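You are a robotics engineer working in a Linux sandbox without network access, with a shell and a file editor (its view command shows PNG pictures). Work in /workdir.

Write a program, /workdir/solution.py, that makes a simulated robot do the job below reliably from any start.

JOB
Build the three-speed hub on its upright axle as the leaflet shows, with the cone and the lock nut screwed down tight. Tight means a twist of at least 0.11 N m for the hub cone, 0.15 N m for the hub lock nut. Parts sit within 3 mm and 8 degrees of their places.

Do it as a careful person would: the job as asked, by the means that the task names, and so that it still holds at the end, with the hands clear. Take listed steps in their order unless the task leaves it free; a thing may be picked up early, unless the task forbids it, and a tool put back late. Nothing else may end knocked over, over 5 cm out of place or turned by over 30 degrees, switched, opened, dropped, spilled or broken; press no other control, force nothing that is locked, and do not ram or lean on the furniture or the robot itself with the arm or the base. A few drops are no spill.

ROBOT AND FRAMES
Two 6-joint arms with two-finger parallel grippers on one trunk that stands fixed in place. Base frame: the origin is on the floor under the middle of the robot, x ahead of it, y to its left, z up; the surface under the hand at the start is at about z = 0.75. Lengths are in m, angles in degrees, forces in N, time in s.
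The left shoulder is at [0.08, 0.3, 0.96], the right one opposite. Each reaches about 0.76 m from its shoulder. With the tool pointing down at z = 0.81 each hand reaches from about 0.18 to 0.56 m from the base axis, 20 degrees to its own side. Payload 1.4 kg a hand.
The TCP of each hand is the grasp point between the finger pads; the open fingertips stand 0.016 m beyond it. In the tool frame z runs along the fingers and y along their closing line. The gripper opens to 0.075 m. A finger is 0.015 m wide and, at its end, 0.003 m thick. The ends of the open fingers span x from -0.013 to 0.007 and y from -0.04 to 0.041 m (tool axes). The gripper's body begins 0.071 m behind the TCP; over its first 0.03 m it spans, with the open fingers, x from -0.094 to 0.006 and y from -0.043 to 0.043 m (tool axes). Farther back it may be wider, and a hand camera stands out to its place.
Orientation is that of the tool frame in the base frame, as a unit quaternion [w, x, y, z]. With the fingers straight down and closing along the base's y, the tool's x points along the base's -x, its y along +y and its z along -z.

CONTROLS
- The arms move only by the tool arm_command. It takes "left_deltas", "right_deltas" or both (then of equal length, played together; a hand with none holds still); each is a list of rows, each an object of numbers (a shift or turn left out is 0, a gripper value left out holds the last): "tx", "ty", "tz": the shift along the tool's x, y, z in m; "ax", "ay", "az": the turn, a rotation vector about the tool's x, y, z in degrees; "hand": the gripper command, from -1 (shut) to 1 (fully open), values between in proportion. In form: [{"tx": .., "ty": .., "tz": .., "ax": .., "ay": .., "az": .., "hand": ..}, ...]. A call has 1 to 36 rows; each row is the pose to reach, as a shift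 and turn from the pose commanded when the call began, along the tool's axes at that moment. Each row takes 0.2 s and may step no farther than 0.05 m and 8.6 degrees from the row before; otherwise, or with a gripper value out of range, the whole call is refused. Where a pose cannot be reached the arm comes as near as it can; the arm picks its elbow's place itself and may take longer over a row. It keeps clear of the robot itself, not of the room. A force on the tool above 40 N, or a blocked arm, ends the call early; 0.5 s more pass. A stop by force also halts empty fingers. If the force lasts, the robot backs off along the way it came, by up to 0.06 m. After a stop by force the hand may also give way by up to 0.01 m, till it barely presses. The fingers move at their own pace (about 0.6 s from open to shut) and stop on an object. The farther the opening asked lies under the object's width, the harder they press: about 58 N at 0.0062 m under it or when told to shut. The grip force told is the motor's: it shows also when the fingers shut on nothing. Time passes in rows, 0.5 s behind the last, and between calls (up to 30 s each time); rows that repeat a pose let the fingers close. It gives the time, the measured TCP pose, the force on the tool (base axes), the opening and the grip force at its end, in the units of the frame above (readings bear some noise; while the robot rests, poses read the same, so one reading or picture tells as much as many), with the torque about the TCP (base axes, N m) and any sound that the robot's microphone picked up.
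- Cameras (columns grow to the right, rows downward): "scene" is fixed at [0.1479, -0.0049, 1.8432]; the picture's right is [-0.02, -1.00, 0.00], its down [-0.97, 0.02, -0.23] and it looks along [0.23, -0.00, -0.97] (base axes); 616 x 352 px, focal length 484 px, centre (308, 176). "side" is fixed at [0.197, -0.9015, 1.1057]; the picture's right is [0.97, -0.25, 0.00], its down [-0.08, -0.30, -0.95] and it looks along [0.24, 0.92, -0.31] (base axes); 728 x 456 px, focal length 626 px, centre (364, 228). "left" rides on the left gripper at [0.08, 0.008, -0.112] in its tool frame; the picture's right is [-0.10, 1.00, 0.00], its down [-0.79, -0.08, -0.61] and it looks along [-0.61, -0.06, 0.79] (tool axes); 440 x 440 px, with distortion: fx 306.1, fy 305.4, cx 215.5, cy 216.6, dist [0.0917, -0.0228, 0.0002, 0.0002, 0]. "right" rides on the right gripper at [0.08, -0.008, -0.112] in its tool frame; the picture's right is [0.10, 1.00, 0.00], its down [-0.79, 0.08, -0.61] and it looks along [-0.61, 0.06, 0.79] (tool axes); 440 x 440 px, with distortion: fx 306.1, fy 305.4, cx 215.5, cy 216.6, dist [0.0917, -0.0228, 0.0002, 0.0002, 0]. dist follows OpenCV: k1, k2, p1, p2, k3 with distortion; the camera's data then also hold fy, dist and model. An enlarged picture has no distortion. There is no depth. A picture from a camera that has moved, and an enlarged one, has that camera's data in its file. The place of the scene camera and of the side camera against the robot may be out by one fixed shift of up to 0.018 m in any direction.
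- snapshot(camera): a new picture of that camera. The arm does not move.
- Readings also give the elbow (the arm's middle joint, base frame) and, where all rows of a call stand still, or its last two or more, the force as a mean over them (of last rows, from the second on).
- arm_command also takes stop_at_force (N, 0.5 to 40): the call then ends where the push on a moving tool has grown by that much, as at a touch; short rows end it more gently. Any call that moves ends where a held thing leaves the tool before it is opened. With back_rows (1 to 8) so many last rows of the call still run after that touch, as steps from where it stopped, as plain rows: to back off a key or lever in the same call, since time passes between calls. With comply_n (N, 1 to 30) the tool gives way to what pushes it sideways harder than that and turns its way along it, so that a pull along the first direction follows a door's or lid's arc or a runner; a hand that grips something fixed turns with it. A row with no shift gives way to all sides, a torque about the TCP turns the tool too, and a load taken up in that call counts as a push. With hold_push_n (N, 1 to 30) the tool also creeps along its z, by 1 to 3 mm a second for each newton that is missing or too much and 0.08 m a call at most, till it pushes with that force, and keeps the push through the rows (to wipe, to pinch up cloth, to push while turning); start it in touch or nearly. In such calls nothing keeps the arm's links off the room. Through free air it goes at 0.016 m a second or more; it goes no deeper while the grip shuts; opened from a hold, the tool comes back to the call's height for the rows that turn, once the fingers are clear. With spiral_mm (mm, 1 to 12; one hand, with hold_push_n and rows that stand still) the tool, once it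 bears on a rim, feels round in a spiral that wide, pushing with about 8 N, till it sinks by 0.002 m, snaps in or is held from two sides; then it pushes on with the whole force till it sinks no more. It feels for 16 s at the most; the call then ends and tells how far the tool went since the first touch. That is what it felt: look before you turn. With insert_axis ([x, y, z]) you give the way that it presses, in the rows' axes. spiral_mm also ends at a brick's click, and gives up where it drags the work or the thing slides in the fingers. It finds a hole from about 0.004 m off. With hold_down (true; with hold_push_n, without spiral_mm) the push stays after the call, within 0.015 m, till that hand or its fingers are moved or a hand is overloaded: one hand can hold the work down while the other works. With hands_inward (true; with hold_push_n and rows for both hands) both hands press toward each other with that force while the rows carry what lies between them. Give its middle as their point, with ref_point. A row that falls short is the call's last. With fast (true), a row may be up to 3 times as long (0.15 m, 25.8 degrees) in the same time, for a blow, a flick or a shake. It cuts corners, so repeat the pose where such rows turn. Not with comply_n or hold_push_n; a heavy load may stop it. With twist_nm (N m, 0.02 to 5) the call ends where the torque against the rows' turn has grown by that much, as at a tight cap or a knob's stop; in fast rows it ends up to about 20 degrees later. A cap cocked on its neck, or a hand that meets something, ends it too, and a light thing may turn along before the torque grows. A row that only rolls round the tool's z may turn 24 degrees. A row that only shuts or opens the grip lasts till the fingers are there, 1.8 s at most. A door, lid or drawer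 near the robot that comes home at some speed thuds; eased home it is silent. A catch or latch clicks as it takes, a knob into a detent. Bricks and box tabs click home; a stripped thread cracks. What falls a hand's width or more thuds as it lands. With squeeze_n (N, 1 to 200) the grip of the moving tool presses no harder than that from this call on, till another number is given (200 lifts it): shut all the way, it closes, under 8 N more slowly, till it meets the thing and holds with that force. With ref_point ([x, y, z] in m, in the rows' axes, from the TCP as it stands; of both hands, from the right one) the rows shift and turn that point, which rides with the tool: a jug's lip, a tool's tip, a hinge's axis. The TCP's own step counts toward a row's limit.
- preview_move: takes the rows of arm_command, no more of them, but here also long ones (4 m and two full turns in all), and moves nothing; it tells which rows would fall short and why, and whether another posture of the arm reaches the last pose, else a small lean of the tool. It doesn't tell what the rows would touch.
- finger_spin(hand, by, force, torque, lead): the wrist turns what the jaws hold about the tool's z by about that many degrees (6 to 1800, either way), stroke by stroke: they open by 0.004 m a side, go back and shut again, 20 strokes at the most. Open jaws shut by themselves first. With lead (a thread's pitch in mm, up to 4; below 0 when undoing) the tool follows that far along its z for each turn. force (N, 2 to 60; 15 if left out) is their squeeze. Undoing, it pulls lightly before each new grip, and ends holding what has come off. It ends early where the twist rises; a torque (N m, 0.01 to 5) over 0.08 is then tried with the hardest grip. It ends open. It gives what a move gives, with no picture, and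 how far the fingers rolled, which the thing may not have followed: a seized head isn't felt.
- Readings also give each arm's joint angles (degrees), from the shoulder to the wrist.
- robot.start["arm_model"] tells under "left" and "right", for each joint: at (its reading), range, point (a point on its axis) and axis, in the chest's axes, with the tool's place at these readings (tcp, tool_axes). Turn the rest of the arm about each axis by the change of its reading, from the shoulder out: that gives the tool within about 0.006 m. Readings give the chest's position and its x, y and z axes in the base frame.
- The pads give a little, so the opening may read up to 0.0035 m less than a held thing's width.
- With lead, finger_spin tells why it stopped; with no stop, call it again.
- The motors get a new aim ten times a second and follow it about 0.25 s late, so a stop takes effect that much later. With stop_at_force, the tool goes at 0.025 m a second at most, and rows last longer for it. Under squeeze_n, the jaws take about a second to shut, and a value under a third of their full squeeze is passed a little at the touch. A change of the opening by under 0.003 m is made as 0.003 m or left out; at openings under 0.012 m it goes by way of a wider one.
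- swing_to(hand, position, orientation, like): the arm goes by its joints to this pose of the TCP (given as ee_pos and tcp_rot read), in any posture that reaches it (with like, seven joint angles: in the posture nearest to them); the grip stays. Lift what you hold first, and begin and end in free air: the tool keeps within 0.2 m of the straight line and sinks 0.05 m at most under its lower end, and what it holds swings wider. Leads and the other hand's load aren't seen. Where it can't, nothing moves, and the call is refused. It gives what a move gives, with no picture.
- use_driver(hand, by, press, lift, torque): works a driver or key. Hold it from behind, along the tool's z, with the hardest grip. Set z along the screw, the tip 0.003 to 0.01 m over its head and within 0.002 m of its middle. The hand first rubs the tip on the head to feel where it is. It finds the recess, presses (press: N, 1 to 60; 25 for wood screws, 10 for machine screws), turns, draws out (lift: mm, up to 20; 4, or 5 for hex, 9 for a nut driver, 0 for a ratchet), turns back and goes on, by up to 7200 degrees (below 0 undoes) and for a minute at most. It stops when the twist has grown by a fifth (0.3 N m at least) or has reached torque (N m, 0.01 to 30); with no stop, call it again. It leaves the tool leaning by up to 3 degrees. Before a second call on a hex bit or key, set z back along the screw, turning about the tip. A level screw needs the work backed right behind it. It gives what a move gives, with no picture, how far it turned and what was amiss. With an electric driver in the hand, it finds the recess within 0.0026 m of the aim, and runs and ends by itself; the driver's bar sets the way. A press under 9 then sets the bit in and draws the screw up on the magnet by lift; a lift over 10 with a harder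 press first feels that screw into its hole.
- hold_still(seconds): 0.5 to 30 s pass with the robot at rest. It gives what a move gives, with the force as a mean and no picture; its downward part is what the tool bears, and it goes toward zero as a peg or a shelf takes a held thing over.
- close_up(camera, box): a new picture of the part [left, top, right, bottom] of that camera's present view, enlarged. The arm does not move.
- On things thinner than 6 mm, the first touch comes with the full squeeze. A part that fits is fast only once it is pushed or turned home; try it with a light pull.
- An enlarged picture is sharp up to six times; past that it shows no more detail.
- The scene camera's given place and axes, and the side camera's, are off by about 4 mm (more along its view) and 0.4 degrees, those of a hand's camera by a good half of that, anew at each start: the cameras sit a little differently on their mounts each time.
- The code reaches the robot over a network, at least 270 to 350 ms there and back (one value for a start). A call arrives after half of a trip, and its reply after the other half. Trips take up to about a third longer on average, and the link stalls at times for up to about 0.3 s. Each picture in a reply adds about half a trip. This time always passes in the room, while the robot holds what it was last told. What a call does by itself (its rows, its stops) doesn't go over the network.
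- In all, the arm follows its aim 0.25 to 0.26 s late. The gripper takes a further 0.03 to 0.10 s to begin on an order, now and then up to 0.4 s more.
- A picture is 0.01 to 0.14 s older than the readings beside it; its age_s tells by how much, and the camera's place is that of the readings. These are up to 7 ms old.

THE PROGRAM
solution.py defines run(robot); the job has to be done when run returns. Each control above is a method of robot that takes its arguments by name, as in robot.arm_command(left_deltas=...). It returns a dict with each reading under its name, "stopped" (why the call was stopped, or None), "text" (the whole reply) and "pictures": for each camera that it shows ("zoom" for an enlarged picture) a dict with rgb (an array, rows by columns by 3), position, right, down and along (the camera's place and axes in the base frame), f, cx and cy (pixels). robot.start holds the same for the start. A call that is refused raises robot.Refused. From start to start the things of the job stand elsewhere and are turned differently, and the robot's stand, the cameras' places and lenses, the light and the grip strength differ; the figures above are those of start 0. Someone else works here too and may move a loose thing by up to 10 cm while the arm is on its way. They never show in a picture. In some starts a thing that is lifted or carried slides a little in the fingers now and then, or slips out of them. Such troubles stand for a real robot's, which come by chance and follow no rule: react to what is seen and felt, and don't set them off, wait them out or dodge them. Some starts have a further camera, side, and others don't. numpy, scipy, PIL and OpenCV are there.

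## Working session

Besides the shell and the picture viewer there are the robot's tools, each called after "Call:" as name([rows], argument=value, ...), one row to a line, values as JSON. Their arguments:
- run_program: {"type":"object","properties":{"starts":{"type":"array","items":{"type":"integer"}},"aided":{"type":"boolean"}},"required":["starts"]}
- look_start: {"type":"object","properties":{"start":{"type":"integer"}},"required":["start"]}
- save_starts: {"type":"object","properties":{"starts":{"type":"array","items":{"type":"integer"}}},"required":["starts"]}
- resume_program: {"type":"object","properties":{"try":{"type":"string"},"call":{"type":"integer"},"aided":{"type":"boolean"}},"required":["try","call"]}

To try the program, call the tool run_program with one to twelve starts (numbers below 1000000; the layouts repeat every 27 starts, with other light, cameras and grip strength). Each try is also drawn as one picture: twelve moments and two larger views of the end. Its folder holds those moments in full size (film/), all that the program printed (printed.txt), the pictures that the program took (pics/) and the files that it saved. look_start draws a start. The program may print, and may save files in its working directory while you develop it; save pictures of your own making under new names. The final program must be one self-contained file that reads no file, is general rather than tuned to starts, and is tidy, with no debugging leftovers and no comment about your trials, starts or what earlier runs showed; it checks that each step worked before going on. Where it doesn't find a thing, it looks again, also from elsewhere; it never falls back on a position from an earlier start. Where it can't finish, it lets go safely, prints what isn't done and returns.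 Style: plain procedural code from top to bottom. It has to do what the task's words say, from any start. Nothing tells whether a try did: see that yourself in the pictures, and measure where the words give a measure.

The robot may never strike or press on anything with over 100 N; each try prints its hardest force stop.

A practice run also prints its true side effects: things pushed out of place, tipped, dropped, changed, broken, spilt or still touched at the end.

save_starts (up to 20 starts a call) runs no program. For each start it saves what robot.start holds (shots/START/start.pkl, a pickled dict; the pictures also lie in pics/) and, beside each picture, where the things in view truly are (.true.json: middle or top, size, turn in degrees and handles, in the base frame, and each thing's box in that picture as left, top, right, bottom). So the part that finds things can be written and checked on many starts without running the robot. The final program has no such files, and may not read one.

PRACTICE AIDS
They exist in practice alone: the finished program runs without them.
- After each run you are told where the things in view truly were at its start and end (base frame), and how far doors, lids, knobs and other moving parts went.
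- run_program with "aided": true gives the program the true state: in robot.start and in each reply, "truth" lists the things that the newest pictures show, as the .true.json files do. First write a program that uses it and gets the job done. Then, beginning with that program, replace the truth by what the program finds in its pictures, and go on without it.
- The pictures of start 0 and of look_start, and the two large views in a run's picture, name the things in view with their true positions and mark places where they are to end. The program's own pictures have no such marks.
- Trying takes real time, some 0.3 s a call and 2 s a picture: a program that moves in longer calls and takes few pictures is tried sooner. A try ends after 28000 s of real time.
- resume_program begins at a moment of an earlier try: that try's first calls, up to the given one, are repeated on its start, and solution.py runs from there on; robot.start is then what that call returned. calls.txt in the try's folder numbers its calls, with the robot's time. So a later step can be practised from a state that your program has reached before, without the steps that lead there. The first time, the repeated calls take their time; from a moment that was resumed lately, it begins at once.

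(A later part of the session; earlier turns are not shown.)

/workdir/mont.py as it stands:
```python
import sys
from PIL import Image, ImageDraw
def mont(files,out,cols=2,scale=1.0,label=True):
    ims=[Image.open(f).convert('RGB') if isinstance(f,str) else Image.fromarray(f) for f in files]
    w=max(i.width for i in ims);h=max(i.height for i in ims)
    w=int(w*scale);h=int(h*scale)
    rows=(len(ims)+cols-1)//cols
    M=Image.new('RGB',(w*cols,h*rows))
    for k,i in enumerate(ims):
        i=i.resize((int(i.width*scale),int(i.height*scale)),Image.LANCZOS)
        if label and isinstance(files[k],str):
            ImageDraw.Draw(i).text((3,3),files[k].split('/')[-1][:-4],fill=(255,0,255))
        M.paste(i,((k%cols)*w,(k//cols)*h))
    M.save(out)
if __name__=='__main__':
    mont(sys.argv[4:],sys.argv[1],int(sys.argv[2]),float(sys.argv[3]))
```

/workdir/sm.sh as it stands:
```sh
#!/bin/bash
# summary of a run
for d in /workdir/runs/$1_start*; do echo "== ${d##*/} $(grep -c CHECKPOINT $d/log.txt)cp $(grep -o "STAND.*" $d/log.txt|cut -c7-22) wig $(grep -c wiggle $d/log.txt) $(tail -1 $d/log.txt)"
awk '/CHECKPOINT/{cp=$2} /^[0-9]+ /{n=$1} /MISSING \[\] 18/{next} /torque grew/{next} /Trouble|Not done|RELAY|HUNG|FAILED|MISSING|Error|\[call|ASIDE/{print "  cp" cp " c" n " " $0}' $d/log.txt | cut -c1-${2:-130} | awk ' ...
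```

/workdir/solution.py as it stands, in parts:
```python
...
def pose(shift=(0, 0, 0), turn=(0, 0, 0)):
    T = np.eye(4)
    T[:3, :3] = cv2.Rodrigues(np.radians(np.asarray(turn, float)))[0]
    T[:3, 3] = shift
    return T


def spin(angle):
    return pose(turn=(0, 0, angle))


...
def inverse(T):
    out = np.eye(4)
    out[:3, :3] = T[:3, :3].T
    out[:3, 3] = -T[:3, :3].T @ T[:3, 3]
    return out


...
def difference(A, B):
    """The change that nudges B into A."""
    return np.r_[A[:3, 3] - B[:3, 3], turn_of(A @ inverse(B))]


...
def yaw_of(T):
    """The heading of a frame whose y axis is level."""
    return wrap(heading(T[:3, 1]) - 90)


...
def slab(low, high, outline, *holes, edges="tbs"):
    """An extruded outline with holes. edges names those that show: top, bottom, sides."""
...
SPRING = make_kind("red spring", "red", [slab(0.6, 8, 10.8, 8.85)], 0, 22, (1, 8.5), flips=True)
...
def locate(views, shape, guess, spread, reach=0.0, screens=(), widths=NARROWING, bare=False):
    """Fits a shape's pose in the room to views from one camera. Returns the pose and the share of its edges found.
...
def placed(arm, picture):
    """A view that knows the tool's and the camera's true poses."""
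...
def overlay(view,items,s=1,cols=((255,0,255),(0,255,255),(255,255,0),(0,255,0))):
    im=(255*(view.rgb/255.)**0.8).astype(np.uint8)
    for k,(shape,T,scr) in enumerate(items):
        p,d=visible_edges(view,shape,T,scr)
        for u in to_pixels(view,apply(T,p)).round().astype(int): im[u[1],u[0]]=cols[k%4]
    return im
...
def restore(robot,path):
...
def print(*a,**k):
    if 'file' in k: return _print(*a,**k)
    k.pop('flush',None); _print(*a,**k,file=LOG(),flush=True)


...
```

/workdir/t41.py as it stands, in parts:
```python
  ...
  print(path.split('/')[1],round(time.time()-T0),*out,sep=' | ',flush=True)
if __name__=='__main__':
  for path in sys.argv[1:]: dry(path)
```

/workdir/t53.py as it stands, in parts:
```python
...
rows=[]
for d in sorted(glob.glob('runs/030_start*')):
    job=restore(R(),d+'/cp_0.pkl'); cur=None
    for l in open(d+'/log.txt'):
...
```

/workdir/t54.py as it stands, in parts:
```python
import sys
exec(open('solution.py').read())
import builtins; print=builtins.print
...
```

```bash
cd /workdir && ./sm.sh 030 150 30 | awk '/== 030_start18/{f=1} /== 030_start19/{f=0} f'; grep -E "^(19[0-9]|2[0-2][0-9]) |call 21" runs/030_start18/log.txt | grep -v preview | cut -c1-200 | tail -22; echo ......; awk '/CHECKPOINT 3/{f=1} f' runs/030_start18/log.txt | grep -v -E "preview|scan|identify" | cut -c1-200 | sed -n 12,42p
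```

```text
== 030_start18 4cp [489.44 106.64] wig 10 calls 624 wall 838 in calls 704 cpu 69
  cp1 c212    [call 214 arm_command] stopped=stopped in row 2 (left hand): the force on the tool passed its limit at 40 N (the readings are from after
  cp2 c270 Trouble: the brass ball ring does not sit right in the fingers.
  cp3 c439    [call 440 arm_command] stopped=stopped in row 6 (left hand): the held thing left the tool; the commanded pose is now the measured one ['
  cp3 c439 Trouble: the red spring slipped out of the fingers.
  cp3 c562 Trouble: no red spring is to be seen.
     x12
  cp3 c622 Not done: red spring, sliding clutch, planet carrier, planet gear, planet gear, planet gear, gear ring, pawl plate, blue pawl, blue pawl, h
190 288 steer [1.3 -1.7 2.8] [-0.7 -0.2 -0.3] [-0.7 -0.2 -0.3 -0.3 -0.2 0.]
192 288 measure [0.1 0. -0. 0. 0. 0.1 -0.2 1.2 0.2 -0.6 -0. -0.1] [0.62 0.8 0.62 0.8]
192 288 line up [-0.86 -1.13 0.17 -0.26 -0.22 0.]
195 292 lower 155.9 [-0.2 0.4 160.8 -0.8] [0.7 -0.4 159.7 0.4] [-0.3 -1.1 156.4 1.8]
197 296 lower 99.3 [0.6 -1.4 122.8 0.3] [1.6 -1.1 99.2 -0.4]
199 296 measure [-0. -0.1 0. -0.2 -0. -0.2 -0.5 -0.2 0.3 -0.7 -0.2 0.5] [0.58 0.54 0.65 0.84]
199 296 line up [-1.93 2.47 -3.91 -0.01 -0.21 -0.]
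202 305 steer [0.1 -1.4 0.6] [1. 0.6 0.9] [-0.2 0.5 -0.1] [-0.2 0.5 -0.1 0.1 -0.1 0.]
204 305 measure [0. 0. -0. 0. -0.1 0.2 -0. 1. 0.1 -0.7 -0.2 0.5] [0.58 0.57 0.65 0.85]
204 305 line up [-0.56 -0.62 0.13 0.09 0.01 0.]
207 309 lower 87.3 [0.1 0.4 91.3 -0.2] [0.3 -0.7 88.8 -0.2] [0.6 -0.7 87.6 2.]
210 313 lower 44.6 [-0. 0.1 79.4 0.9] [0. -0.5 74.8 6.1] [0.5 0.9 73.8 10.]
211 316 wiggle 3.0 72.4 [-6.0, 3.2, 8.4]
212 319 wiggle 4.5 70.03 [-3.4, 0.9, 6.1]
   [call 214 arm_command] stopped=stopped in row 2 (left hand): the force on the tool passed its limit at 40 N (the readings are from after the stop); the commanded pose is now the measured one []
216 326 adrift left True [-0.73 1.14 -3.56 0.24 0.24 0.09]
220 332 anchor left stand 0.8 [0.95 1.39 -0.83 0.06 0.12 0.08]
221 332 hub sprocket driver [0.65 0.21 29.7 0.04 -17.29] [-0.64 0.39 0.3] [0.7 0.81]
222 332 hub sprocket driver [0.58 -0.26 29.87 0.04 -17.28] [-0.25 0.11 0.09] [0.69 0.82]
222 332 WAY brass ball ring left 50 20 4.0 -14.24 1.46
225 340 look left brass ball ring 0.63 [-0.49 0.16 0.23 0.05 -0.01 -0.]
227 343 steer [-0.7 1.6 -4.9] [-2.6 -1.1 -2.9] [2. 0.1 2.2 -0.2 0.2 -0.2]
......
375 561 steer [1.5 0.9 1.5] [-1.1 0.6 0.1] [-1.1 0.6 0.1 -0.1 -0. -0.4]
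377 561 measure [1.3 0.4 -0.1 0.6 0.1 0. 3. -0.2 -0.2 0.2 0. -0.1] [0.62 0.39 0.14 0.66]
377 561 line up [-4.17 1.02 0.97 -0.66 -0.17 -0.]
379 567 steer [1. -2.1 1.3] [1. -0.5 -0.1] [1. -0.5 -0.1 -0.1 -0.1 0.1]
381 567 measure [0.7 0.5 -0.3 1.6 0.9 -0. 2.8 -0.5 -0.5 0.3 0. -0.2] [0.56 0.33 0.17 0.7]
381 567 line up [0.45 -0.72 0.51 -1.63 -1.06 0.]
382 571 steer [-0.8 0.3 -1.3] [-0.8 0.3 -1.3 -0.1 0.3 -0.]
384 571 measure [0.7 0.4 -0.6 -0.6 2.7 0. 2. 0.1 0.3 0.3 0.1 -0.] [0.65 0.46 0.15 0.66]
384 571 line up [-0.8 -0.69 -1.66 0.56 -2.4 0.01]
385 574 steer [-0.7 1. -0.1] [-0.7 1. -0.1 0. -0.1 -0.1]
387 574 measure [-0.2 0.9 0. -0.9 0.2 -0. 2.7 0.1 -0.6 0.3 0. -0.1] [0.6 0.29 0.06 0.68]
387 574 line up [-1.06 0.14 0.84 0.98 -0.24 -0.]
394 583 lower 155.9 [-0.4 0.1 160. 0.9] [0.7 -0.1 157.7 1.4] [1.4 0.1 157.7 0.4] [3. -0.9 157.5 3.] [3.4 -1.8 157.4 2.5] [4.6 -2.7 157.4 3.3] [5.9 -2.5 157.1 2.6]
395 586 wiggle 3.0 153.59 [3.1, -1.4, 0.7]
395 586 lower 155.9
397 590 lower 99.3 [0.8 1.2 119.3 3.] [1.2 1.5 98.5 2.6]
399 590 measure [0.7 0.1 0. 1. 0.8 -0. -0.5 0.8 -0.1 0.3 -0. -0.1] [0.49 0.48 0.04 0.64]
399 590 line up [-7.24 0.79 -3.56 0.53 0.85 0.]
403 601 steer [-5.6 1.4 -9.9] [-5.2 1.8 -5.9] [-5.1 1.8 -4.3] [-4.7 2. -4.3] [-4.7 2. -4.3 0.5 1.4 -0.2]
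405 601 measure [-0.5 -0.3 0.4 -2.3 0.5 -0. -0.5 -0. 0.1 0.4 -0.1 0.] [0.62 0.21 0.05 0.69]
405 601 line up [-4.49 3.16 -5.34 2.86 0.86 -0.01]
409 611 steer [-4.1 2.6 -4.3] [-3.5 2.8 -4.2] [-3.2 2.7 -3.8] [-3.6 2.6 -3.6] [-3.6 2.6 -3.6 0.5 0.6 0.4]
411 611 measure [-0.3 0.1 0.2 0.3 -0.1 0. 0. -1.2 0.7 0.4 -0.2 -0.1] [0.68 0.22 0.06 0.64]
411 611 line up [-3.97 3.91 -4.58 0.14 0.72 0.]
415 622 steer [-3.5 3.7 -3.8] [-2.7 3.2 -3.1] [-2.4 3.1 -2.7] [-2.4 2.7 -1.9] [-2.4 2.7 -1.9 0.3 0.5 0.2]
417 622 measure [-0.8 0.1 0.4 1.6 -1.7 0. 1.6 -3.8 -1.7 0.5 -0.2 -0.1] [0.89 0.24 0.05 0.68]
417 622 line up [-3.31 5.38 -0.22 -1.31 2.21 -0.]
421 632 steer [-2.7 4.5 0.] [-2. 2.9 -0.6] [-2. 2.9 -0.7] [-1.9 3.3 -0.8] [-1.9 3.3 -0.8 0.6 0.5 -0.5]
423 632 measure [0.7 0.1 -0.2 -1.8 0.8 -0. 2. -5.9 -4. 0.5 -0.3 -0.1] [0.49 0.27 0.08 0.69]
423 632 line up [-3.07 5.36 1.58 2.39 -0.29 -0.02]
427 644 steer [-2. 5.2 1.8] [0.7 2.2 1.6] [0.8 2.1 -0.5] [1. 1.8 -0.5] [1. 1.8 -0.5 0.6 -0.2 0.5]
```

```bash
cd /workdir && fs=""; for s in 11 12 13 14 15 17; do n=$(grep -E "look .* red spring" runs/030_start$s/log.txt | tail -1 | cut -d' ' -f1); m=$(grep -E "hand .* red spring" runs/030_start$s/log.txt | head -1 | cut -d' ' -f1); fs="$fs runs/030_start$s/n$(printf %04d $n)_look.jpg runs/030_start$s/n$(printf %04d $m)_hand.jpg"; done; python3 mont.py /tmp/m.png 4 0.85 $fs; ls runs/030_start11/pics | sed -n 300,306p; cat runs/030_start11/pics/$(ls runs/030_start11/pics | grep zoom.json | sed -n 100p) | tr -d ' \n'; sed -n 75,135p src/a_geom.py
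```

```text
413_zoom.png
414_zoom.json
414_zoom.png
419_zoom.json
419_zoom.png
420_zoom.json
420_zoom.png
{"position":[0.2236,-0.1975,1.0762],"right":[-0.5848,0.8104,-0.0352],"down":[0.2742,0.2384,0.9316],"along":[0.7634,0.5352,-0.3617],"f":1845.8,"cx":219.7,"cy":799.8,"age_s":0.024}

def toward(angle):
    return np.array([np.cos(np.radians(angle)), np.sin(np.radians(angle)), 0.0])


def wrap(angle, period=360.0):
    return (angle + period / 2) % period - period / 2


def yaw_of(T):
    """The heading of a frame whose y axis is level."""
    return wrap(heading(T[:3, 1]) - 90)


def lean_of(T):
    return np.degrees(np.arccos(np.clip(T[2, 2], -1, 1)))


# ---------------------------------------------------------------- shapes: stacks of extruded outlines

def circle(radius, at=(0, 0), corners=64):
    angle = np.arange(corners) * 2 * np.pi / corners
    return np.c_[np.cos(angle), np.sin(angle)] * radius + at[:2]


def oblong(half_x, half_y, at=(0, 0)):
    return np.array([(1, 1), (-1, 1), (-1, -1), (1, -1)]) * (half_x, half_y) + np.asarray(at[:2], float)


def toothed(count, profile):
    """An outline that repeats a profile of (share of one pitch, radius) count times."""
    return np.array([toward((k + share) * 360 / count)[:2] * radius for k in range(count) for share, radius in profile])


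def slab(low, high, outline, *holes, edges="tbs"):
    """An extruded outline with holes. edges names those that show: top, bottom, sides."""
    loops = [circle(loop) if np.isscalar(loop) else np.asarray(loop, float) for loop in (outline,) + holes]
    middle = (loops[0].max(0) + loops[0].min(0)) / 2
    reach = np.linalg.norm(loops[0] - middle, axis=1).max() + 0.3
    solid = np.zeros((int(reach * 20) + 1,) * 2, np.uint8)
    cv2.fillPoly(solid, [np.round((loop - middle + reach) * 10).astype(np.int32) for loop in loops], 1)
    solid = cv2.erode(solid, np.ones((5, 5)), borderValue=0)
    return dict(low=low, high=high, loops=loops, edges=edges, middle=middle, reach=reach, solid=solid)


def along_loop(loop, spacing):
    """Evenly spaced points on a closed outline, with their directions."""
    side = np.roll(loop, -1, 0) - loop
    run = np.r_[0, np.cumsum(np.linalg.norm(side, axis=1))]
    count = max(8, int(run[-1] / spacing))
    at = (np.arange(count) + 0.5) * run[-1] / count
    k = np.searchsorted(run, at) - 1
    return loop[k] + unit(side[k]) * (at - run[k])[:, None], unit(side[k])


def studs(shape):
    """Points on a shape's outside, to keep clear of."""
    return np.array([(x, y, z) for piece in shape for x, y in along_loop(piece["loops"][0], 3)[0]
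                     for z in np.linspace(piece["high"], piece["low"], 1 + int(np.ceil((piece["high"] - piece["low"] - 1.2) / 5)))])
```

View /tmp/m.png

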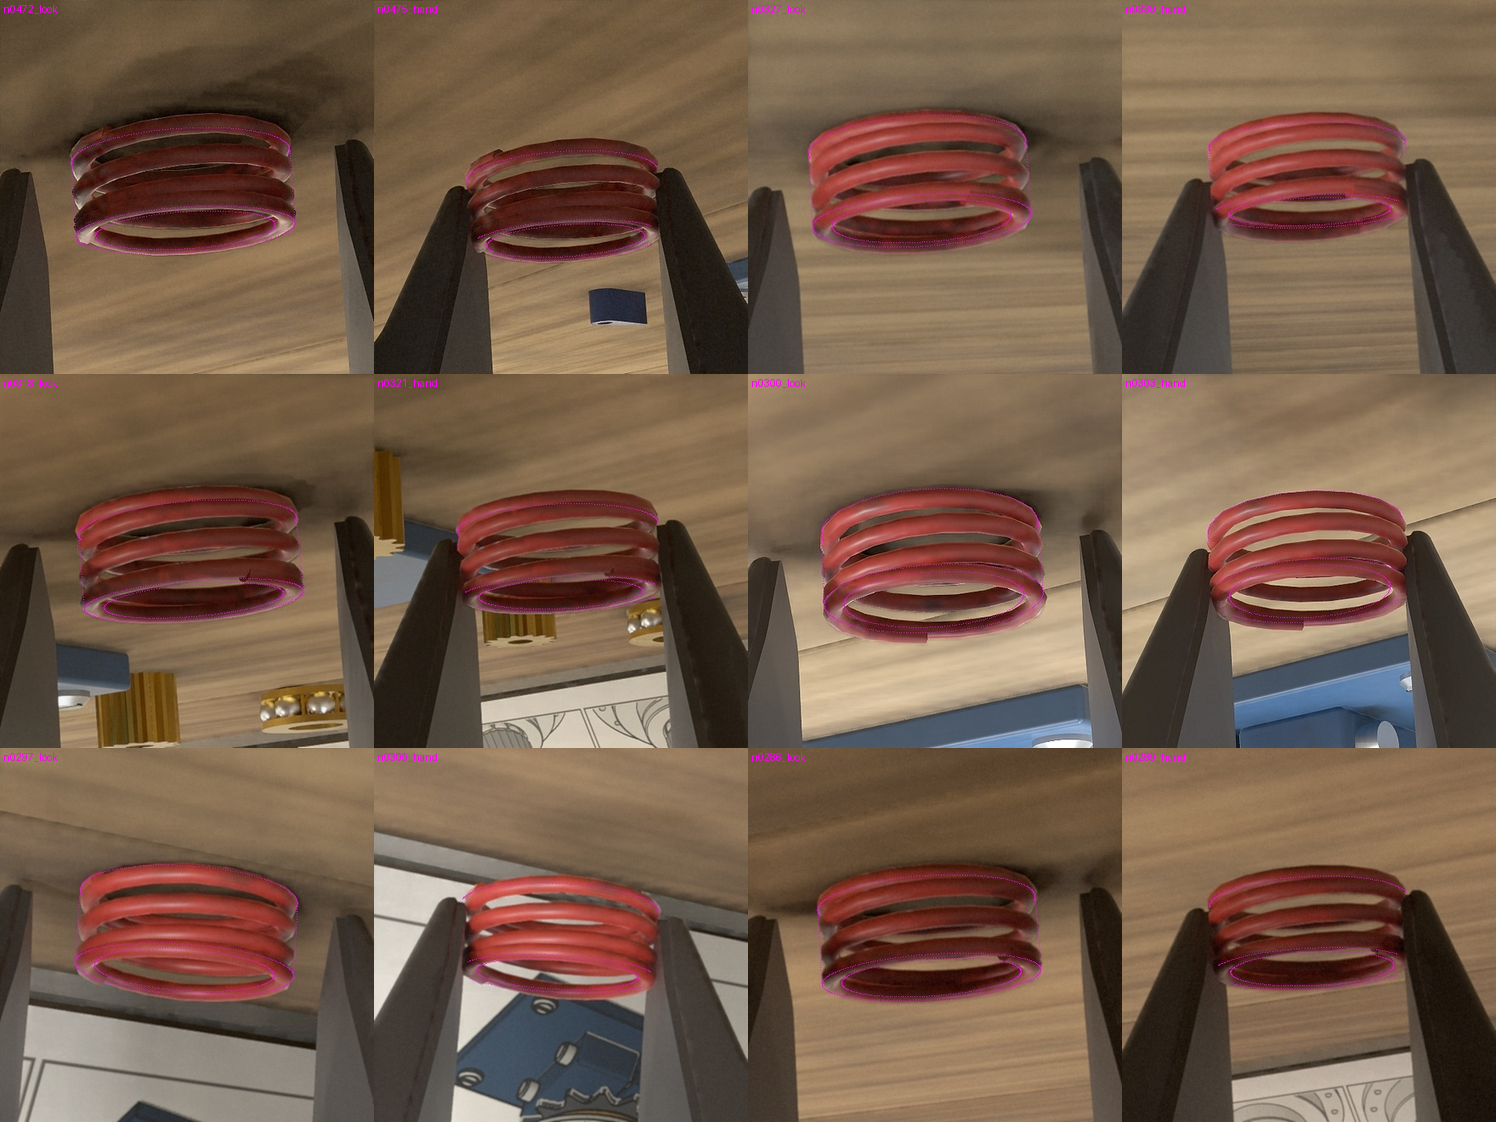

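```bash
cd /workdir && cat > t55.py <<'EOF'
import sys,glob,re,json
exec(open('solution.py').read())
import builtins; print=builtins.print
class R: Refused=KeyError
def load(d,n,arm,width):
    j=json.load(open(f'{d}/pics/{n:03d}_zoom.json')); j['rgb']=cv2.imread(f'{d}/pics/{n:03d}_zoom.png')[...,::-1].copy()
    arm.width=width; return placed(arm,j)
def dataset(kind,runs):
    out=[]
    for d in runs:
        try: job=restore(R(),d+'/cp_0.pkl')
        except Exception: continue
        L=open(d+'/log.txt').read().split('\n')
        ks=[k for k,l in enumerate(L) if f'WAY {kind.name}' in l]
        if not ks: continue
        w=L[ks[0]].split(kind.name)[1].split(); arm=[a for a in job.arms if a.side==w[0]][0]
        looks,hands=[],[]
        for l in L[ks[0]+1:]:
            if 'Trouble' in l or 'CHECK' in l or ' measure ' in l: break
            if ' look ' in l: looks.append(int(l.split()[0]))
            if ' hand ' in l: hands.append(int(l.split()[0]))
        if len(hands)<2: continue
        part=[p for p in job.parts if p.kind is kind][0]
        out.append(dict(d=d,pose=part.pose,looks=[load(d,n,arm,kind.width+8) for n in (looks[0],looks[-1])],hands=[load(d,n,arm,kind.width-1) for n in hands[:2]]))
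    return out
def test(D,shape,show=None):
    rows=[]; ims=[]
    for e in D:
        T1,f1=locate([e['looks'][0]],shape,e['pose'],(15,15,1,.3,.3,.01),15); T1=pose(T1[:3,3])
        T2,f2=locate([e['looks'][1]],shape,T1,(3,3,1,.3,.3,.01),3); T2=pose(T2[:3,3])
        g=inverse(e['looks'][1].tool)@T2; Ts=[T1,T2]; ch=[]
        for v in e['hands']:
            S,f=locate([v],shape,v.tool@g,(2,2,2,4,4,.01),5); ch.append(difference(S,v.tool@g)); g=inverse(v.tool)@S; Ts.append(S)
        y=spin(-yaw_of(e['looks'][1].tool))[:3,:3]; y2=spin(-yaw_of(e['hands'][1].tool))[:3,:3]
        rows.append(np.r_[y@(T2-T1)[:3,3],y@ch[0][:3],(y@ch[0][3:])[:2],y2@ch[1][:3],(y2@ch[1][3:])[:2],T2[2,3]-750,f1,f2,f])
        if show: ims+=[overlay(v,[(shape,inverse(v.eye)@T,[v.hand])]) for v,T in zip(e['looks']+e['hands'],Ts)]
    if show: cv2.imwrite(show,np.vstack([np.hstack([cv2.resize(i,(380,380)) for i in ims[k:k+4]]) for k in range(0,16,4)])[...,::-1])
    return np.array(rows)
if __name__=='__main__':
    D=dataset(SPRING,sorted(glob.glob('runs/030_start*')+glob.glob('runs/027_start*'))); print(len(D))
    def rep(name,shape,show=None):
        r=test(D,shape,show); print(name,'rms',np.sqrt((r[:,:13]**2).mean(0)).round(1),'mean',r[:,[0,3,5,7,13]].mean(0).round(1),r[:,14:].mean(0))
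    rep('old',SPRING.shape)
    for H in (9,9.5,10,10.5,11):
        rep(H,[slab(0,0.6,10.3,9.4,edges='b'),slab(0.6,H-0.6,10.8,8.9,edges='s'),slab(H-0.6,H,10.3,9.4,edges='t')])
EOF
python3 t55.py
```

```text
Traceback (most recent call last):
  File "/workdir/t55.py", line 40, in <module>
    D=dataset(SPRING,sorted(glob.glob('runs/030_start*')+glob.glob('runs/027_start*'))); print(len(D))
  File "/workdir/t55.py", line 24, in dataset
    out.append(dict(d=d,pose=part.pose,looks=[load(d,n,arm,kind.width+8) for n in (looks[0],looks[-1])],hands=[load(d,n,arm,kind.width-1) for n in hands[:2]]))
                                              ~~~~^^^^^^^^^^^^^^^^^^^^^^
  File "/workdir/t55.py", line 6, in load
    j=json.load(open(f'{d}/pics/{n:03d}_zoom.json')); j['rgb']=cv2.imread(f'{d}/pics/{n:03d}_zoom.png')[...,::-1].copy()
                ~~~~^^^^^^^^^^^^^^^^^^^^^^^^^^^^^^^
FileNotFoundError: [Errno 2] No such file or directory: 'runs/027_start1/pics/280_zoom.json'
```

```bash
cd /workdir && ls runs/030_start11/pics | grep png | sed -n 100,125p | tr '\n' ' '; echo; grep -nE "close_up|snapshot" runs/030_start11/calls.txt | sed -n 97,122p | cut -d: -f2 | cut -d' ' -f1 | tr '\n' ' '; echo; ls runs/030_start11/pics | grep png | sort -n | tail -3; grep -E "close_up|snapshot" runs/030_start11/calls.txt | tail -3; grep -cE "close_up|snapshot" runs/030_start11/calls.txt; ls runs/030_start11/pics | grep -c png
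```

```text
238_zoom.png 241_zoom.png 247_zoom.png 248_zoom.png 249_zoom.png 250_zoom.png 256_zoom.png 257_zoom.png 264_zoom.png 265_zoom.png 268_zoom.png 269_zoom.png 283_zoom.png 284_zoom.png 285_zoom.png 288_zoom.png 294_zoom.png 305_left.png 306_zoom.png 310_zoom.png 316_zoom.png 320_zoom.png 329_left.png 330_zoom.png 333_zoom.png 339_zoom.png 
207 212 213 214 215 220 221 228 229 231 232 245 246 247 250 256 266 267 270 276 280 288 289 292 298 302 
854_zoom.png
860_zoom.png
861_zoom.png
794 1104.0 s close_up
800 1115.6 s close_up
801 1116.2 s close_up
279
283
```

```bash
cd /workdir && python3 - <<'EOF'
s=open('t55.py').read()
s=s.replace("""    j=json.load(open(f'{d}/pics/{n:03d}_zoom.json')); j['rgb']=cv2.imread(f'{d}/pics/{n:03d}_zoom.png')[...,::-1].copy()
""","""    calls=[int(l.split()[0]) for l in open(d+'/calls.txt') if 'close_up' in l or 'snapshot' in l]
    fs=sorted((f for f in os.listdir(d+'/pics') if f.endswith('png') and not f.startswith('000')),key=lambda f:int(f.split('_')[0]))
    f=d+'/pics/'+fs[calls.index(n)]
    j=json.load(open(f[:-3]+'json')); j['rgb']=cv2.imread(f)[...,::-1].copy()
""")
open('t55.py','w').write(s)
EOF
python3 t55.py
```

```text
18
old rms [2.  1.3 0.9 1.7 1.2 0.7 1.5 2.7 2.3 0.3 0.8 1.  3.1] mean [ 0.8  0.3 -0.2  2.1 -0.3] [0.59 0.56 0.55]
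9 rms [1.4 1.2 1.  2.6 1.2 1.1 1.8 2.6 2.1 0.4 0.9 0.9 2.9] mean [ 0.1  2.1 -0.8  2.  -1.5] [0.57 0.66 0.6 ]
9.5 rms [2.9 1.2 1.  4.7 1.4 1.5 1.8 2.3 2.8 0.5 1.1 1.  2.9] mean [ 2.2  4.3 -1.3  1.7 -2.5] [0.53 0.61 0.59]
10 rms [6.  1.3 1.1 5.8 1.6 1.8 1.5 2.4 2.7 0.8 1.2 1.1 3.1] mean [ 4.8  5.5 -1.7  1.5 -3.3] [0.48 0.56 0.55]
10.5 rms [5.8 1.3 1.  8.2 1.5 2.3 2.1 2.4 5.2 0.5 1.5 1.4 3.7] mean [ 4.4  7.3 -2.1  1.5 -3.5] [0.47 0.53 0.46]
11 rms [4.7 1.2 0.8 3.1 1.4 1.1 1.6 2.5 4.8 0.9 1.6 1.7 3.5] mean [ 3.6  1.  -0.7  1.6 -3.6] [0.46 0.53 0.46]
```

```bash
cd /workdir && cat > t56.py <<'EOF'
exec(open('t55.py').read().split("if __name__")[0])
D=dataset(SPRING,sorted(glob.glob('runs/030_start*')))
H=9
print(test(D[:4],[slab(0,0.6,10.3,9.4,edges='b'),slab(0.6,H-0.6,10.8,8.9,edges='s'),slab(H-0.6,H,10.3,9.4,edges='t')],'/tmp/m.png').round(1))
EOF
python3 t56.py
```

```text
[[-0.7  1.6  0.7  1.7  0.1 -0.7  0.1  0.1  1.  -0.2 -0.8  0.4  3.  -0.6  0.5  0.8  0.6]
 [ 3.  -1.2 -0.4  2.7  1.4 -1.3  2.5  4.   0.6 -0.  -0.2 -0.1  0.5 -0.9  0.6  0.5  0.5]
 [-0.3 -1.7  0.8  0.6 -0.2 -0.1  0.5  0.2  3.   0.1 -1.4  0.9  6.  -0.7  0.6  0.7  0.6]
 [ 0.2 -1.1  0.5 -0.   0.2  0.   1.8  1.   0.  -0.1  0.   0.1 -0.4 -1.2  0.5  0.6  0.6]]
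```

View /tmp/m.png

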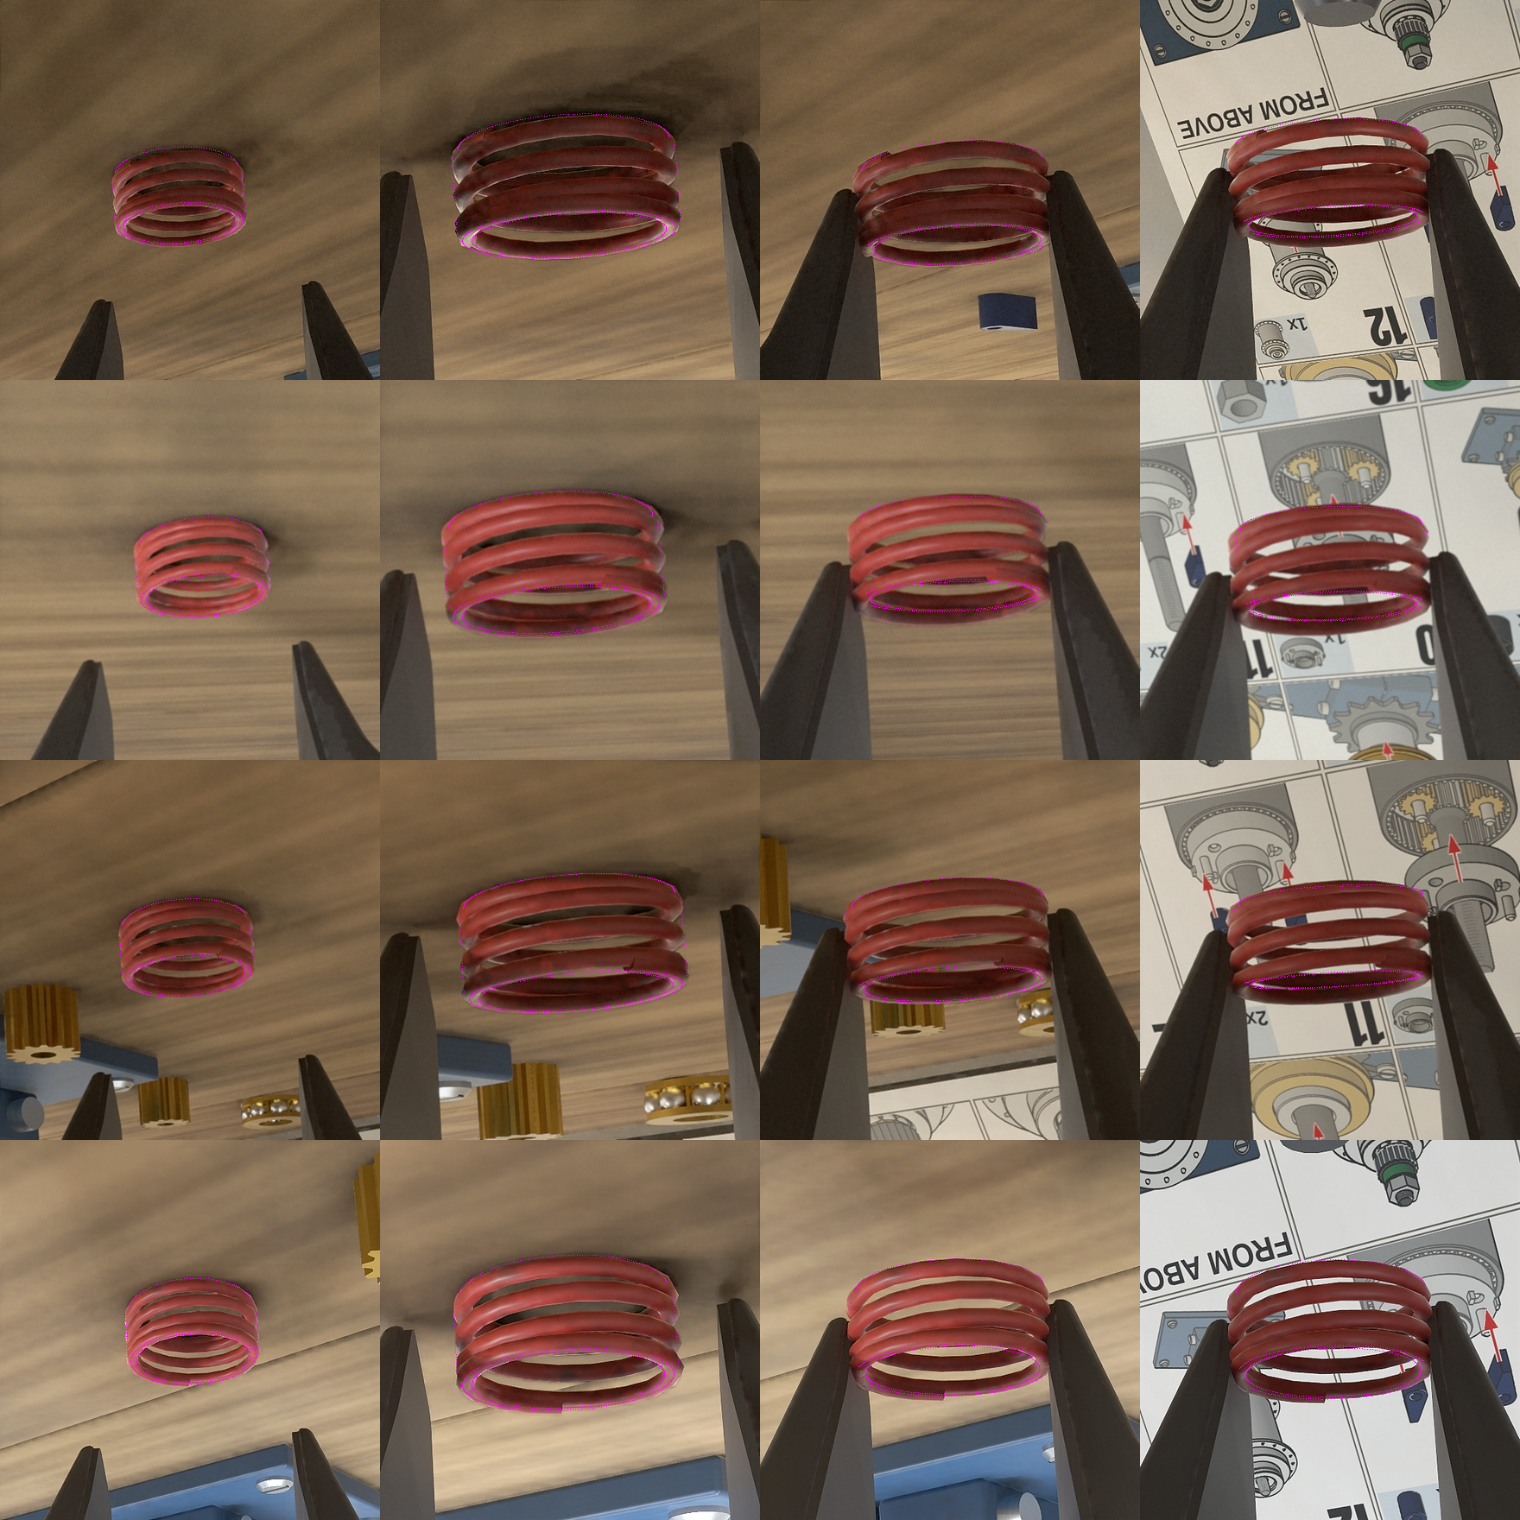

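```bash
cd /workdir && sed -i 's/def test(D,shape,show=None):/def test(D,shape,show=None,sp=(2,2,2,4,4,.01)):/; s/v.tool@g,(2,2,2,4,4,.01),5)/v.tool@g,sp,5)/' t55.py && cat > t56.py <<'EOF'
exec(open('t55.py').read().split("if __name__")[0])
D=dataset(SPRING,sorted(glob.glob('runs/030_start*')+glob.glob('runs/027_start*')))
def rep(name,shape,sp):
    r=test(D,shape,None,sp); print(name,'rms',np.sqrt((r[:,[0,1,2,3,4,5,8,9,10]]**2).mean(0)).round(1),'max',np.abs(r[:,[0,3,8]]).max(0).round(1),'mean',r[:,[0,3,5,8,13]].mean(0).round(1),r[:,14:].mean(0))
for H in (8.4,8.7,9):
  for a,b in ((10.3,9.4),(10.5,9.2)):
    rep((H,a),[slab(0,0.6,a,b,edges='b'),slab(0.6,H-0.6,10.8,8.9,edges='s'),slab(H-0.6,H,a,b,edges='t')],(1,1,2,.01,.01,.01))
  rep((H,'outer'),[slab(0,0.6,10.3,edges='b'),slab(0.6,H-0.6,10.8,edges='s'),slab(H-0.6,H,10.3,edges='t')],(1,1,2,.01,.01,.01))
EOF
python3 t56.py
```

```text
(8.4, 10.3) rms [2.4 1.2 1.3 1.2 1.2 0.5 1.2 0.2 0.4] max [4.8 2.9 2.9] mean [-0.9 -0.5  0.1 -0.2 -0.1] [0.53 0.63 0.6 ]
(8.4, 10.5) rms [2.3 1.3 1.4 0.9 1.3 0.5 1.  0.1 0.4] max [4.1 1.8 2.4] mean [-1.4  0.2 -0.1  0.3 -0.2] [0.57 0.63 0.58]
(8.4, 'outer') rms [2.2 1.2 1.2 1.1 1.2 0.4 1.4 0.2 0.3] max [4.6 2.1 3.4] mean [-0.7  0.5 -0.1  0.1 -0. ] [0.62 0.66 0.66]
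(8.7, 10.3) rms [2.2 1.2 1.4 1.2 1.3 0.4 1.3 0.2 0.4] max [4.7 2.5 3.1] mean [-1.2  0.4 -0.1  0.4 -0.6] [0.55 0.67 0.62]
(8.7, 10.5) rms [1.7 1.3 1.2 1.1 1.3 0.5 0.9 0.2 0.3] max [3.4 2.  2.3] mean [-0.8  0.8 -0.2  0.3 -0.8] [0.59 0.68 0.6 ]
(8.7, 'outer') rms [1.8 1.2 1.  1.2 1.2 0.3 1.1 0.2 0.3] max [5.3 2.1 2.2] mean [-0.2  0.8 -0.2  0.4 -0.5] [0.64 0.72 0.74]
(9, 10.3) rms [1.4 1.2 1.  1.4 1.3 0.5 0.9 0.1 0.3] max [3.2 2.4 2. ] mean [ 0.1  0.9 -0.2  0.2 -1.5] [0.57 0.66 0.61]
(9, 10.5) rms [1.1 1.2 1.  1.7 1.2 0.6 0.8 0.1 0.3] max [2.5 3.5 1.6] mean [ 0.3  1.4 -0.4  0.2 -1.5] [0.57 0.64 0.58]
(9, 'outer') rms [1.2 1.2 0.9 1.6 1.2 0.5 1.1 0.1 0.3] max [4.  2.5 2.2] mean [ 0.3  1.5 -0.4  0.3 -1.1] [0.68 0.73 0.78]
```

```bash
cd /workdir && awk '/spring slipped/{f=1} f' runs/030_start18/log.txt | grep -v -E "preview|scan|identify" | cut -c1-200 | head -14; python3 mont.py /tmp/m.png 4 0.85 $(ls runs/030_start18/n04[45]*_hub.jpg); grep -h "hub red spring" runs/030*/log.txt | cut -c1-120 | head -30
```

```text
Trouble: the red spring slipped out of the fingers.
441 672 adrift left True [-1.2 0.39 -1.9 -0.08 0.39 0.]
Trouble: no red spring is to be seen.
Trouble: no red spring is to be seen.
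Trouble: no red spring is to be seen.
Trouble: no red spring is to be seen.
Trouble: no red spring is to be seen.
Trouble: no red spring is to be seen.
Trouble: no red spring is to be seen.
Trouble: no red spring is to be seen.
Trouble: no red spring is to be seen.
Trouble: no red spring is to be seen.
Trouble: no red spring is to be seen.
Trouble: no red spring is to be seen.
509 698 hub red spring [0.36 -0.31 54.9 1.39 24.75] [0.61 -0.82 -0.08] [0.69 0.77]
510 698 hub red spring [0.12 -0.28 55.12 1.32 24.76] [-0.02 0. -0.03] [0.77 0.78]
377 526 hub red spring [0.1 0.2 54.7 1.27 -18.69] [0.58 -0.84 -0.13] [0.67 0.8]
378 526 hub red spring [0.21 -0.24 54.53 1.29 -18.68] [-0.15 0.01 -0.05] [0.65 0.82]
361 479 hub red spring [0.11 -0.15 54.74 0.92 11.52] [-0.4 0.77 0.23] [0.7 0.81]
362 479 hub red spring [0.03 -0.38 54.77 0.73 11.52] [-0.04 0.08 -0.12] [0.73 0.8]
335 454 hub red spring [0.09 0.25 54.64 1.48 9.06] [-0.96 1.17 0.11] [0.77 0.82]
336 454 hub red spring [0.05 -0.09 54.7 1.14 9.07] [0.1 -0.13 -0.1] [0.77 0.78]
334 479 hub red spring [0.12 -0.12 54.96 1.49 0.39] [0.49 0.42 0.12] [0.77 0.79]
335 479 hub red spring [0.36 -0.01 54.69 1.05 0.38] [-0.17 -0.2 0.03] [0.68 0.83]
625 933 hub red spring [0.18 -0.1 54.46 0.8 -0.57] [-0.3 -0.29 -0.01] [0.71 0.75]
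626 933 hub red spring [-0.18 0.2 54.94 1.37 -0.57] [0.06 -0.03 -0.04] [0.73 0.8]
325 453 hub red spring [0.21 -0.12 54.87 1.25 1.25] [0.76 -0.43 0.08] [0.73 0.78]
326 453 hub red spring [0.11 -0.27 54.98 0.53 1.25] [-0.05 0.07 -0.07] [0.71 0.77]
408 584 hub red spring [-0.02 0.25 54.69 1.11 24.76] [-0.36 0.43 -0.04] [0.73 0.81]
409 584 hub red spring [0.06 -0.31 54.46 1.37 24.77] [-0. 0.1 -0.08] [0.74 0.8]
376 527 hub red spring [0.2 -0.08 55.1 1.49 -12.78] [0.4 0.69 -0.24] [0.76 0.82]
377 527 hub red spring [0.35 -0.16 54.94 1.03 -12.79] [-0.01 0.04 -0.03] [0.69 0.8]
332 465 hub red spring [0.13 0.05 54.58 0.85 73.36] [-0.36 0.57 0.08] [0.72 0.82]
333 465 hub red spring [-0.06 -0.49 54.84 1.15 73.36] [0.11 -0.05 -0.07] [0.76 0.75]
330 443 hub red spring [0.31 -0.17 54.82 1.06 11.45] [0.12 0.24 0.21] [0.7 0.8]
331 443 hub red spring [0.15 -0.22 54.92 0.67 11.45] [-0. -0.04 -0.03] [0.74 0.77]ls: cannot access 'runs/030_start18/n04[45]*_hub.jpg': No such file or directory
Traceback (most recent call last):
  File "/workdir/mont.py", line 16, in <module>
    mont(sys.argv[4:],sys.argv[1],int(sys.argv[2]),float(sys.argv[3]))
    ~~~~^^^^^^^^^^^^^^^^^^^^^^^^^^^^^^^^^^^^^^^^^^^^^^^^^^^^^^^^^^^^^^
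  File "/workdir/mont.py", line 5, in mont
    w=max(i.width for i in ims);h=max(i.height for i in ims)
ValueError: max() iterable argument is empty
```

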